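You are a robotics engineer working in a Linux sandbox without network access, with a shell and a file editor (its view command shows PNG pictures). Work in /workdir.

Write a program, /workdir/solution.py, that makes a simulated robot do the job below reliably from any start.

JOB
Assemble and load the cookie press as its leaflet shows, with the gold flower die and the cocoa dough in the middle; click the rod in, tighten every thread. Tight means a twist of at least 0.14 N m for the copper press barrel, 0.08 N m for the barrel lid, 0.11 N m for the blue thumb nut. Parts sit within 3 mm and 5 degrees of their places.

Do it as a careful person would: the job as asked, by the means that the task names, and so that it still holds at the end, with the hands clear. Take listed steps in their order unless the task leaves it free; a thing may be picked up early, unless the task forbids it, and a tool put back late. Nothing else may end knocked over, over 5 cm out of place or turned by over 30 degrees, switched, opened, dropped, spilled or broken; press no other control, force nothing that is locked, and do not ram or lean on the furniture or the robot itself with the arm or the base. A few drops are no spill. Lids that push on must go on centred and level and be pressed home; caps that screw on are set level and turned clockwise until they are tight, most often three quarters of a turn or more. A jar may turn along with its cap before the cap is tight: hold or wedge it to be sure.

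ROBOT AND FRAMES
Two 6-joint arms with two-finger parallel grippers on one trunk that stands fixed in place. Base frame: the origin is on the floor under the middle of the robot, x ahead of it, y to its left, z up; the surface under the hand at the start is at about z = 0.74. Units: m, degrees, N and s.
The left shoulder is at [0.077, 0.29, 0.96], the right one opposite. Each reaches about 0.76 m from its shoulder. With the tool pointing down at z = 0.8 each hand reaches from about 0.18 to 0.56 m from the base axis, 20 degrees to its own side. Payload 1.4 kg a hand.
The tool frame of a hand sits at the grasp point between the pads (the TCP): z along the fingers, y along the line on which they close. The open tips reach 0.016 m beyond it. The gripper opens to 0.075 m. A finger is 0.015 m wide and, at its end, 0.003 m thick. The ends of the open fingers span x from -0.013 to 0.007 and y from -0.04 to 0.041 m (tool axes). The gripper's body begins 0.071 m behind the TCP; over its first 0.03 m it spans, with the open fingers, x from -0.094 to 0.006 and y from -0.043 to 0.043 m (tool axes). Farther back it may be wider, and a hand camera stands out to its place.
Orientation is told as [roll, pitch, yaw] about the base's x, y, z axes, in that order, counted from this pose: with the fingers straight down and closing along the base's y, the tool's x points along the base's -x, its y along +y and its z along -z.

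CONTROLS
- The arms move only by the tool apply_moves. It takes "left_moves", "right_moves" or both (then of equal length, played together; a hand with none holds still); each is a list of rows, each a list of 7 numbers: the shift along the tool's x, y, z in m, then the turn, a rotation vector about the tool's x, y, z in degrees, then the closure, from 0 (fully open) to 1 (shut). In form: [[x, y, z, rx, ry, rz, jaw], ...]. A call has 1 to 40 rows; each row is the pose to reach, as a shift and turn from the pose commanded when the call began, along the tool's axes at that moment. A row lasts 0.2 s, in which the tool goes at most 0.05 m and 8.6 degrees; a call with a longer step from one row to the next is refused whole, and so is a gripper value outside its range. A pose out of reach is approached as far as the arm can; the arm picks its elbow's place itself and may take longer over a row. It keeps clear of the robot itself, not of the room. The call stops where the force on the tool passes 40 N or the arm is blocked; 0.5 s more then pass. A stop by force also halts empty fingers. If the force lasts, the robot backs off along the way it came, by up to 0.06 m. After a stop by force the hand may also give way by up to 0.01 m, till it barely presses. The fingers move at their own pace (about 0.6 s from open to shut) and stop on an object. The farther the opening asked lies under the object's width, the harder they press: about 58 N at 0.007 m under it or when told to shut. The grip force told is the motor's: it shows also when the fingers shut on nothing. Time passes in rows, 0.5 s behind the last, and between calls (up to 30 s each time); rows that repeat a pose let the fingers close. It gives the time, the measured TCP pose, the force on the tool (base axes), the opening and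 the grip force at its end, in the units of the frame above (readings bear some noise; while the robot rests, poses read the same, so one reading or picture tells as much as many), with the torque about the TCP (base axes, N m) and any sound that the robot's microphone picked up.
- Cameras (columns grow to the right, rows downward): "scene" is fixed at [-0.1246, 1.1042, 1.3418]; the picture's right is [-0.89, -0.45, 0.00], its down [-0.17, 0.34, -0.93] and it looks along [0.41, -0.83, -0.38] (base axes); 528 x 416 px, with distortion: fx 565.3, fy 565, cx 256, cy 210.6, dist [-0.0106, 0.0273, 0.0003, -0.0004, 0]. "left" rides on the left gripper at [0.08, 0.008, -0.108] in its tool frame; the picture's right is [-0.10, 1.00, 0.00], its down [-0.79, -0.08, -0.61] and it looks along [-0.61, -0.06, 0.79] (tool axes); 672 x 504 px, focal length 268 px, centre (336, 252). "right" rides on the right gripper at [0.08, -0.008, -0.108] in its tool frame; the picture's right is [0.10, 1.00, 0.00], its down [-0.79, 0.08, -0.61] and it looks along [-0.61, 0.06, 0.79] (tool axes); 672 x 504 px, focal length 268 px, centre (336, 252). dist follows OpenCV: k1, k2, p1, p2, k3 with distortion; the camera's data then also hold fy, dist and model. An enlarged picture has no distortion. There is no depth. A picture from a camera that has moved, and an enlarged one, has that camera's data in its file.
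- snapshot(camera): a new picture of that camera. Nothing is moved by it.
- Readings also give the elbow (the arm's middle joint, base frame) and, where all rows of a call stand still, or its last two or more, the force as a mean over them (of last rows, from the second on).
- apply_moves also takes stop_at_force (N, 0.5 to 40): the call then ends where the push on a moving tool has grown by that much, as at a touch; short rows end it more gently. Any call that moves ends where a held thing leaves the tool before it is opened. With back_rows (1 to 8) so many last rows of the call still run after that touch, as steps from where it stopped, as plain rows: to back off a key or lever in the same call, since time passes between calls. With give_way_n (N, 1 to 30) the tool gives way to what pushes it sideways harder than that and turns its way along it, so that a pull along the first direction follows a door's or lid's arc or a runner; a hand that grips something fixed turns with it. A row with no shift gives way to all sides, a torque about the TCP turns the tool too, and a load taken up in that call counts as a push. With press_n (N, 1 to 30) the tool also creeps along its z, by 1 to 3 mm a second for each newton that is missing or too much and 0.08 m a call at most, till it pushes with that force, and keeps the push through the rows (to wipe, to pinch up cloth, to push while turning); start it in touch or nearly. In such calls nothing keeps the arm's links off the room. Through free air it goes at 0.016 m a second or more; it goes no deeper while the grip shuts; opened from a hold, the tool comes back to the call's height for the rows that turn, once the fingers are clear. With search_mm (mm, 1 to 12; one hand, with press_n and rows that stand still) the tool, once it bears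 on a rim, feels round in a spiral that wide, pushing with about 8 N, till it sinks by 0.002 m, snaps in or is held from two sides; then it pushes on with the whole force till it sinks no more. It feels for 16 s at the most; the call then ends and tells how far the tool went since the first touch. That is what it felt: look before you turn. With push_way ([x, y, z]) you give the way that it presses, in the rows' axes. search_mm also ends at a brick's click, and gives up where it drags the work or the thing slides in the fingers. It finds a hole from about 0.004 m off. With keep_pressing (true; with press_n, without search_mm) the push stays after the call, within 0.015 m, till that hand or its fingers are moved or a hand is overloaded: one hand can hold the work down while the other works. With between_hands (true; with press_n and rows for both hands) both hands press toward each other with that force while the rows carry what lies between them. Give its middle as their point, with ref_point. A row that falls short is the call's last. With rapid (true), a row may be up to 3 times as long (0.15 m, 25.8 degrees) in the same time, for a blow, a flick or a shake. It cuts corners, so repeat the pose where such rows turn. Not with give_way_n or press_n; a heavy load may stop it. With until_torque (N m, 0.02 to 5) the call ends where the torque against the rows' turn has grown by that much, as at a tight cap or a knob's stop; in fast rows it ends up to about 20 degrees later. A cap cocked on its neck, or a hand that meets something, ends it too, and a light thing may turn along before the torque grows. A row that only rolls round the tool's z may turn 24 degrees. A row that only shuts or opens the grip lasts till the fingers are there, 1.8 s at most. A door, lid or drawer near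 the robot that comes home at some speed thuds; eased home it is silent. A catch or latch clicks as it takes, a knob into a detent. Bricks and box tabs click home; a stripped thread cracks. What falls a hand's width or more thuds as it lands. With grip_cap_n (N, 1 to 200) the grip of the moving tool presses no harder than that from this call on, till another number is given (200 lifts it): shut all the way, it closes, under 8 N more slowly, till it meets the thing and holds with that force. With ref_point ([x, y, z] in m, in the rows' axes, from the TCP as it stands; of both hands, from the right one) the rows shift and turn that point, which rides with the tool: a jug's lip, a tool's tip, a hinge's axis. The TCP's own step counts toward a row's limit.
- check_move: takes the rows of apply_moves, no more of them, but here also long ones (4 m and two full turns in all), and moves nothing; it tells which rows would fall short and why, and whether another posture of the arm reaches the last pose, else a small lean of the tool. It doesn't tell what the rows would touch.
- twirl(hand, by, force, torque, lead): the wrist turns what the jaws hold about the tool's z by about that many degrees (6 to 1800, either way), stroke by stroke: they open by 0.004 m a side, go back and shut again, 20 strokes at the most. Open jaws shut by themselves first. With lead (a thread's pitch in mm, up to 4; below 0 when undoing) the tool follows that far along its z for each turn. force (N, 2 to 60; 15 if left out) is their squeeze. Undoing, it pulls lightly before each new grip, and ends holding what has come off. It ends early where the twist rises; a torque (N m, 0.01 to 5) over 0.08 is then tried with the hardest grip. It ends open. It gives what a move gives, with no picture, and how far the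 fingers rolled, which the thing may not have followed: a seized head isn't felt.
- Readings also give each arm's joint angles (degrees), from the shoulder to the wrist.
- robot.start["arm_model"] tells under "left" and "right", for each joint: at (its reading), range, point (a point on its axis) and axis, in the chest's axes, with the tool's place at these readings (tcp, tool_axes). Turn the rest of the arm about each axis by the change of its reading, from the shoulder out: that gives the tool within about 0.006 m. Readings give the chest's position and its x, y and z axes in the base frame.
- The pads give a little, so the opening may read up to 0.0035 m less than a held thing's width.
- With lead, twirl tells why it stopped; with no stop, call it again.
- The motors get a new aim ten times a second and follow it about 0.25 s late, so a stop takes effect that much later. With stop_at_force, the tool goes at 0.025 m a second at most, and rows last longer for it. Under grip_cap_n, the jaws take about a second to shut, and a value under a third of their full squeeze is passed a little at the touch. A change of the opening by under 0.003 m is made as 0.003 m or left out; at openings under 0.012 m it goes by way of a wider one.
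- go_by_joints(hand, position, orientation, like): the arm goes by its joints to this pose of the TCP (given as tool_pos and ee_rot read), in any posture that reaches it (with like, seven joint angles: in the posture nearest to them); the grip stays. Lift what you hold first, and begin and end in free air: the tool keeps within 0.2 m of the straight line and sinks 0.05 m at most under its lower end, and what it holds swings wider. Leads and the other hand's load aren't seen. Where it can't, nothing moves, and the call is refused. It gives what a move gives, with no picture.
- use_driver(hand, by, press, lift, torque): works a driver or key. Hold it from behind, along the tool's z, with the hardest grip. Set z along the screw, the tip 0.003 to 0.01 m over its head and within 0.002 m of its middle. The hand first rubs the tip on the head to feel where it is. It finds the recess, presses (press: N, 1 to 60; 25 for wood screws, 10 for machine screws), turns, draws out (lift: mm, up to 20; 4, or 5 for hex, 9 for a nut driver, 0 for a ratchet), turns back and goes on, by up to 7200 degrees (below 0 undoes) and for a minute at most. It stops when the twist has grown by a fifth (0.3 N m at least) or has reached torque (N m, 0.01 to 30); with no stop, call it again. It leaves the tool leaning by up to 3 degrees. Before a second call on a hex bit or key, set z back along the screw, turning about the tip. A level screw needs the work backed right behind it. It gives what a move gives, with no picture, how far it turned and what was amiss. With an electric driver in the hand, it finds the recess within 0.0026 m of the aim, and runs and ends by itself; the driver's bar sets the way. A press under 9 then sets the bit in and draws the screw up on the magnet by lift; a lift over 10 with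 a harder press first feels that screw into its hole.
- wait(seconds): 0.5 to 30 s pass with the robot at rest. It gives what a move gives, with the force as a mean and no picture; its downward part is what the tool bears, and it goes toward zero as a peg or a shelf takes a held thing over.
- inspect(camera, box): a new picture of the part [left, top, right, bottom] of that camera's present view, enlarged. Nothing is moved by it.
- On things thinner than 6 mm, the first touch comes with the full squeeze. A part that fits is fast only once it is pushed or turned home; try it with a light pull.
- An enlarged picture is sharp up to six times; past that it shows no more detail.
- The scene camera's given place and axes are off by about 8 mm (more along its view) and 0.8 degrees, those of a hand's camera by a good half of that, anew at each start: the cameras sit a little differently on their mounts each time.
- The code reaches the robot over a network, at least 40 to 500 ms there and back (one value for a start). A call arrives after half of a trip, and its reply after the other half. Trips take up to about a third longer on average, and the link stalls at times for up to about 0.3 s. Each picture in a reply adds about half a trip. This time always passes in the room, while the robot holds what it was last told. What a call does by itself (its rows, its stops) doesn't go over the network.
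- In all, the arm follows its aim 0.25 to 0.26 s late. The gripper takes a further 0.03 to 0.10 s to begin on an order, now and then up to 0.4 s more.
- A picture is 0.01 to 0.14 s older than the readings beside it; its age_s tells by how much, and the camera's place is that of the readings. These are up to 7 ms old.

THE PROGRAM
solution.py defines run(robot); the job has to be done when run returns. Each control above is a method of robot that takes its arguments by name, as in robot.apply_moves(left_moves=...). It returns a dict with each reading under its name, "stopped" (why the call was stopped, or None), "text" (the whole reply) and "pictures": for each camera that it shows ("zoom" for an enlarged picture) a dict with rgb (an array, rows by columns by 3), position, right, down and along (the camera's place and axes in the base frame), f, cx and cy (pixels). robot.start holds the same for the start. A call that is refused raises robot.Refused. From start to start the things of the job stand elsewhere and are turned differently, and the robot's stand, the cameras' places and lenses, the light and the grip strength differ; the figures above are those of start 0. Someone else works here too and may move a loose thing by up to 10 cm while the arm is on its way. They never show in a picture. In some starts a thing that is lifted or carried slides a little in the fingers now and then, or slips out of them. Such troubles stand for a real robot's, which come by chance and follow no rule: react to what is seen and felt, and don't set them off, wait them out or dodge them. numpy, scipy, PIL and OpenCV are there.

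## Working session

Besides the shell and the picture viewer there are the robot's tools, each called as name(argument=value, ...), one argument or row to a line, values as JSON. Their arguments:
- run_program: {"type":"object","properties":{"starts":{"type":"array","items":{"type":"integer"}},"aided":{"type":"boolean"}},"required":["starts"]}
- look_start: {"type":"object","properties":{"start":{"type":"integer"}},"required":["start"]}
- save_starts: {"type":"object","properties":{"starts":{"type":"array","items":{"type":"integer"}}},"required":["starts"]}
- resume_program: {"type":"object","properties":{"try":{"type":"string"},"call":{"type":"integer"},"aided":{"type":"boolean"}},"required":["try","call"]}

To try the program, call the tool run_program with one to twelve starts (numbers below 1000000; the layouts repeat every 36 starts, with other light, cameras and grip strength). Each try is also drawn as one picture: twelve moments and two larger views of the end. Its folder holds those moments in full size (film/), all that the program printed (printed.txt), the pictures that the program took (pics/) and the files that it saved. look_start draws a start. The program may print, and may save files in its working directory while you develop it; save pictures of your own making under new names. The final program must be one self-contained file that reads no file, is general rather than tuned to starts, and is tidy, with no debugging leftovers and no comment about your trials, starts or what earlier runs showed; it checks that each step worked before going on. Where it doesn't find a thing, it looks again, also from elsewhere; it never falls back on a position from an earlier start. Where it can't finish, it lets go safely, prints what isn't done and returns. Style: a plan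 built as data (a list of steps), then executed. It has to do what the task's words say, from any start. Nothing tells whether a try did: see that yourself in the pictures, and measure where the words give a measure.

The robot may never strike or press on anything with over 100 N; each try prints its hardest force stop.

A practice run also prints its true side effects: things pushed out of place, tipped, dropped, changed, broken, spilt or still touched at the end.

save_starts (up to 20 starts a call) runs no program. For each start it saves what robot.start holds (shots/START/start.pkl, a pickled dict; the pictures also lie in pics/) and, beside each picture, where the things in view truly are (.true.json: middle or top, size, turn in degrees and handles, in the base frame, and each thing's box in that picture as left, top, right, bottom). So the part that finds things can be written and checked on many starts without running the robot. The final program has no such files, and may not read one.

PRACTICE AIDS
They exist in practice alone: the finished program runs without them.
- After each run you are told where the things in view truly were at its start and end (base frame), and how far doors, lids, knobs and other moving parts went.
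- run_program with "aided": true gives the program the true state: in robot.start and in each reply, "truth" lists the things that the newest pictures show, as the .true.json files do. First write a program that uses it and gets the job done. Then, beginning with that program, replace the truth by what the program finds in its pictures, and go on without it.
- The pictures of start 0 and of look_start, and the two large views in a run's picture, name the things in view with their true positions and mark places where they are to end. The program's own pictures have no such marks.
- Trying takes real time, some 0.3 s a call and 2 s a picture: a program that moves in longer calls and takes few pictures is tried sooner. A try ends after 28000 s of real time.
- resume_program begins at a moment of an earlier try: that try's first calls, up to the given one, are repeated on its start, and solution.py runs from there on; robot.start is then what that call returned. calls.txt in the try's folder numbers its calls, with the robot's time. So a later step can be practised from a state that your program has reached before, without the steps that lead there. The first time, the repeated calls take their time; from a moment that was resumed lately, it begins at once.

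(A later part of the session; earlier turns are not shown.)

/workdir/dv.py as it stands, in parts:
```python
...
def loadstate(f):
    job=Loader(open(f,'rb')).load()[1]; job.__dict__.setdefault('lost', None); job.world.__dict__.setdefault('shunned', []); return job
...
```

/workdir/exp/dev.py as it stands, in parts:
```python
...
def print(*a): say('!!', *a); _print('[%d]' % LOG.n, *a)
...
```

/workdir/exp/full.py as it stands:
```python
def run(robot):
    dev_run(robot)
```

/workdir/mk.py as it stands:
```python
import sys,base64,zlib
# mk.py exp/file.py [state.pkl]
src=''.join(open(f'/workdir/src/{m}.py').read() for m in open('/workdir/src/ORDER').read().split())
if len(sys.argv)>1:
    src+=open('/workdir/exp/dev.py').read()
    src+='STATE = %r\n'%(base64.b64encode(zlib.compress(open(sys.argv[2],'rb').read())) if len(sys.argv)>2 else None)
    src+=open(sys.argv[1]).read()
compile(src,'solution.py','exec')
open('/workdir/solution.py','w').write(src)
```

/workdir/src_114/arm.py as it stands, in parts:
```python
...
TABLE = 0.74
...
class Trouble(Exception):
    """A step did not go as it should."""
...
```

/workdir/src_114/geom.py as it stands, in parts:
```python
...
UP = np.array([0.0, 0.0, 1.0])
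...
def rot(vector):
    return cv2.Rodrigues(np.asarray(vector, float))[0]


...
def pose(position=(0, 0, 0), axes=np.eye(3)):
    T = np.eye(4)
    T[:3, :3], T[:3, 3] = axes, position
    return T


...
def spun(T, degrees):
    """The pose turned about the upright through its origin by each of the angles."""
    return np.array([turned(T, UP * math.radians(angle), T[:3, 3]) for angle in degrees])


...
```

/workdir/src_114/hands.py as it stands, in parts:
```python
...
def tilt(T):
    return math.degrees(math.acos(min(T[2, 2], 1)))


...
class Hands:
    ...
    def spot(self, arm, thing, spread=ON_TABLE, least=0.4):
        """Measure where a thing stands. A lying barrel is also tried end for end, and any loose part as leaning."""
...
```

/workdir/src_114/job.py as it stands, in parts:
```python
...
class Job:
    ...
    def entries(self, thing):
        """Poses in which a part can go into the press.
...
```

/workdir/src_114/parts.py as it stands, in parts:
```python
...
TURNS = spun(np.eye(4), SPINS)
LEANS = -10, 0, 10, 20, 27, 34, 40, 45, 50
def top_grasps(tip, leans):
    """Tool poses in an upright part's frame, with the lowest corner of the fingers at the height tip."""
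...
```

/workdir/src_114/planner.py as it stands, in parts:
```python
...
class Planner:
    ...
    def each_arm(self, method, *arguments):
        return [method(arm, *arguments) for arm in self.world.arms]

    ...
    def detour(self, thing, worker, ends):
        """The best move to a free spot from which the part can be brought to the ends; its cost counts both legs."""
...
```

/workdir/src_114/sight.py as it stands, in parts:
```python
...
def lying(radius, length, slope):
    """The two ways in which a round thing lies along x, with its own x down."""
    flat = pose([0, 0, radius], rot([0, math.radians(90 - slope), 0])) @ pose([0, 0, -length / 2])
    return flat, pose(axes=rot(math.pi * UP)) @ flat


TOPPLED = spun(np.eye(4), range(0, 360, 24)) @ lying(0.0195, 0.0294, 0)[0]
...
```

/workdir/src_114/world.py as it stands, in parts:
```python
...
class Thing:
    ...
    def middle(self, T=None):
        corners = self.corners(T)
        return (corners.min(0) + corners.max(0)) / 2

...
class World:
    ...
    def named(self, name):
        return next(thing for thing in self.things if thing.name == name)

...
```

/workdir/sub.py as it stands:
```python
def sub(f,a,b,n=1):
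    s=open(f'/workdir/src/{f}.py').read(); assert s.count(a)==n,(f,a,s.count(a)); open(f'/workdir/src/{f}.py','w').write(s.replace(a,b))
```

View /workdir/v/a.png

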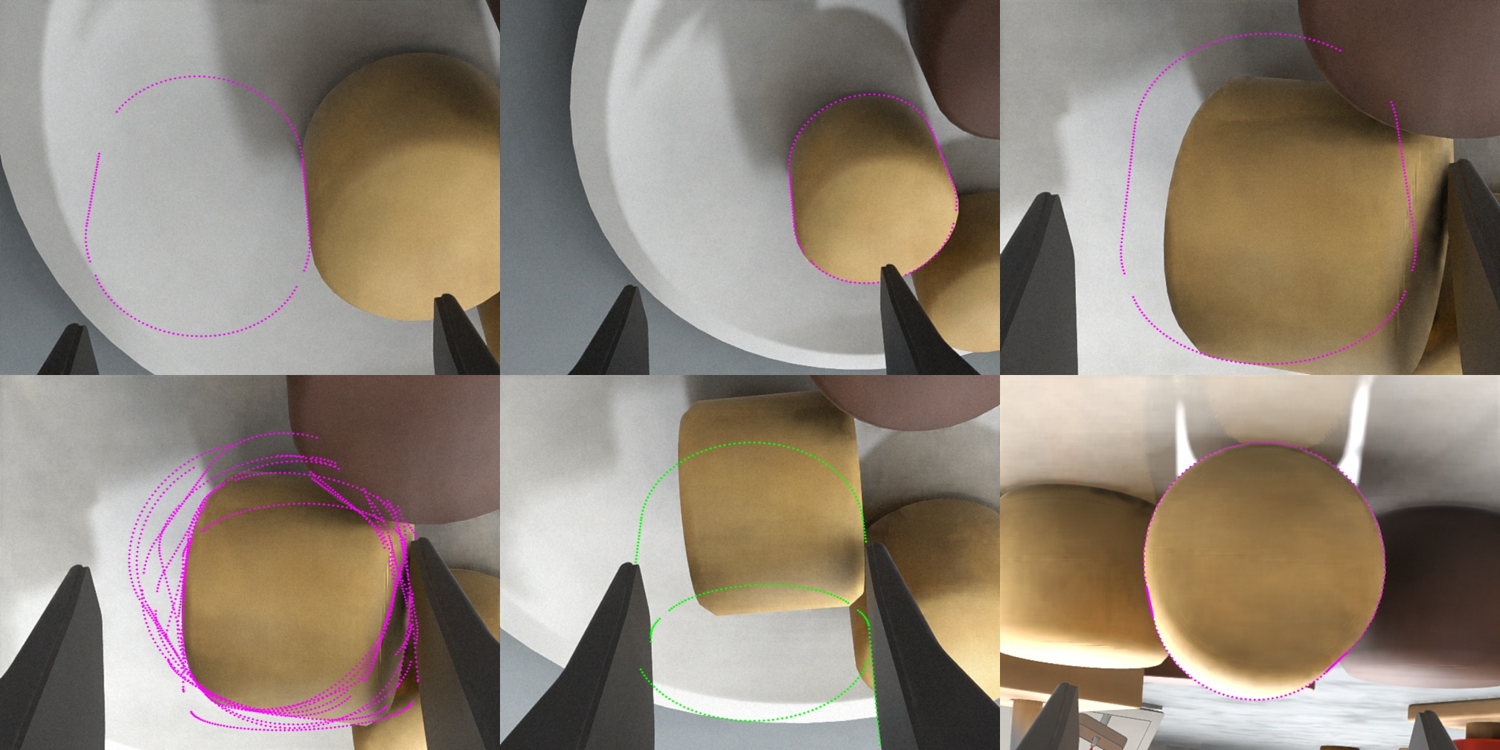

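```bash
cd /workdir && cat > e24.py <<'E'
from sub import sub
sub('hands','''            before = thing.T
            try:
                self.spot(arm, thing, np.maximum''','''            before, place = thing.T, thing.middle()
            try:
                self.spot(arm, thing, np.maximum''')
sub('hands','''                raise Trouble(f"the {thing.name} lies another way than was thought")
''','''                raise Trouble(f"the {thing.name} lies another way than was thought")
            if np.linalg.norm(thing.middle() - place) > 0.01:
                raise Trouble(f"the {thing.name} lies elsewhere than was thought")
''')
sub('parts','''    """A brittle part. With the hand leaning far enough it can be taken off its side and stood up."""
''','''    """A brittle part. Off its side it is taken with the hand leaning far over; if need be, by its other end."""
''')
sub('parts','''                         grasps=top_grasps(0.016, (-44, -39) + LEANS + (54,)))
''','''                         grasps=top_grasps(0.016, (-44, -39) + LEANS + (54,)))
        over = pose(0.0294 * UP, rot([math.pi, 0, 0]))
        self.turns = np.concatenate([self.turns, over @ self.turns], 1)
        self.dislike = np.repeat([0, 20], len(TURNS))
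''')
sub('job','ATTEMPTS = 8','ATTEMPTS = 10')
E
python3 e24.py; grep -h "elsewhere\|another way" runs/11*/trace.txt | wc -l
```

```text
6
```

```bash
cd /workdir && for d in runs/1[01][0-9]_start*; do n=$(grep -c flick $d/trace.txt 2>/dev/null); [ "$n" -gt 0 ] && echo "$(basename $d) $n $(grep flick $d/trace.txt | tail -1 | sed 's/.*bottom//') $(grep -c 'crash' $d/trace.txt)"; done | awk '{printf "%s | ", $0} END {print ""}'
```

```text
104_start87 18  -22.8 0 | 106_start100 17  -23.1 0 | 106_start101 19  -24.2 0 | 106_start102 21  -24.4 0 | 106_start103 15  -21.3 0 | 106_start92 21  -26.5 0 | 106_start93 18  -24.5 0 | 106_start94 17  -23.8 0 | 106_start95 18  -23.0 0 | 106_start96 19  -22.2 0 | 106_start97 20  -24.5 0 | 106_start98 17  -23.1 0 | 106_start99 15  -22.1 0 | 110_start104 15  -21.4 0 | 110_start105 20  -24.7 0 | 110_start107 13  -19.5 0 | 110_start108 16  -21.4 0 | 110_start109 18  -25.4 0 | 110_start110 18  -21.5 0 | 110_start111 13  -20.3 0 | 110_start112 17  -24.1 0 | 110_start113 19  -23.5 0 | 110_start114 14  -19.3 0 | 110_start115 15  -21.8 0 | 111_start111 19  -23.9 0 | 111_start117 17  -23.4 1 | 111_start118 17  -21.2 0 | 111_start119 16  -23.0 0 | 111_start121 15  -22.9 0 | 111_start122 15  -20.8 0 | 111_start124 14  -21.6 0 | 111_start125 16  -22.5 0 | 114_start106 15  -21.6 0 | 114_start116 19  -23.4 0 | 114_start123 17  -23.9 0 | 114_start126 11  -20.3 0 | 114_start127 14  -21.7 0 | 114_start128 13  -21.8 0 | 114_start129 16  -21.4 0 | 114_start130 18  -22.5 0 | 114_start131 14  -20.7 0 | 114_start132 16  -23.0 0 | 114_start133 18  -23.2 0 | 114_start134 19  -23.8 0 | 
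```

```bash
cd /workdir && awk 'length>120' src/*.py; (python3 dry.py 1 14 19 > /tmp/d1.txt 2>&1 &  python3 dry.py 21 34 26 > /tmp/d2.txt 2>&1; wait); cat /tmp/d1.txt /tmp/d2.txt | cut -c1-250
cat > t109.py <<'E'
from dv import *
job=loadstate('runs/111_start120/state_06.pkl'); W=job.world; P=job.planner; d=W.named('cocoa')
ends=P.each_arm(P.fitting,d,job.entries(d))
for yaw in range(0,360,45):
    d.T=spun(pose([0.44,0.11,TABLE]),[yaw])[0]@lying(0.0195,0.0294,0)[0]
    t0=time.time(); m=P.detour(d,job.worker,ends)
    print(yaw,'%.1f'%m.cost, m.arm and (m.arm.side,'flipped' if m.start[:3,2]@d.T[:3,2]<0 else '', round(tilt(m.end))), '%.1fs'%(time.time()-t0))
E
python3 t109.py
cp -r src src_115; python3 mk.py exp/full.py
```

```text
1 13s 934 1364 foo:L45/13 l@0.36,0.17 die:L0/3 bar:L35/22 bar:L39/15 <235> hon:R0/6 hon:L0/2 coc:L20/5 hon:R0/6 hon:L0/2 pis:L10/2 rod:R34/8 lid:L10/3 <245> han:L10/4 nut:L10/3 <135> 
14 14s 900 1332 foo:L0/2 l@0.34,0.16 die:L0/3 bar:R38/15 <235> hon:R27/7 coc:L0/5 hon:L27/7 pis:L0/2 rod:R27/6 lid:L10/3 <245> han:R0/8 han:L10/3 nut:L10/3 <130> 
19 13s 910 1332 foo:L0/3 l@0.36,0.34 die:L0/3 bar:L48/13 <235> hon:R0/6 hon:L0/2 coc:L20/5 hon:R0/6 hon:L0/2 pis:L0/2 rod:L40/10 lid:L10/3 <245> han:R20/9 han:L10/3 nut:L20/5 <165> 
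21 15s 908 1314 foo:L27/7 r@0.34,-0.22 die:L10/8 die:R0/3 bar:R48/13 <235> hon:R0/3 coc:R0/3 hon:R0/3 pis:R0/2 rod:L50/14 lid:R10/3 <245> han:R34/11 han:R10/3 nut:L0/8 nut:R10/3 <145> 
34 16s 928 1370 pis:L0/5 foo:L10/3 l@0.38,0.24 die:L0/3 bar:L48/14 <235> hon:R10/7 hon:L0/2 coc:L0/5 hon:L27/7 pis:L0/2 rod:R50/15 lid:L34/9 lid:L10/3 <245> han:R10/9 han:L10/3 nut:L10/3 <145> 
26 14s 890 1299 foo:L0/2 l@0.40,0.28 die:L0/3 bar:L35/22 bar:L38/15 <235> hon:L20/4 coc:L10/2 hon:L20/4 pis:L10/2 rod:L40/10 lid:L27/6 <245> han:R34/10 han:L10/3 nut:L10/3 <145> 
0 15.3 ('left', 'flipped', 0) 0.4s
45 16.4 ('left', 'flipped', 0) 0.4s
90 10.3 ('left', '', 0) 0.4s
135 inf None 0.4s
180 9.3 ('left', '', 0) 0.4s
225 10.4 ('left', '', 0) 0.4s
270 16.3 ('left', 'flipped', 0) 0.4s
315 inf None 0.4s
```

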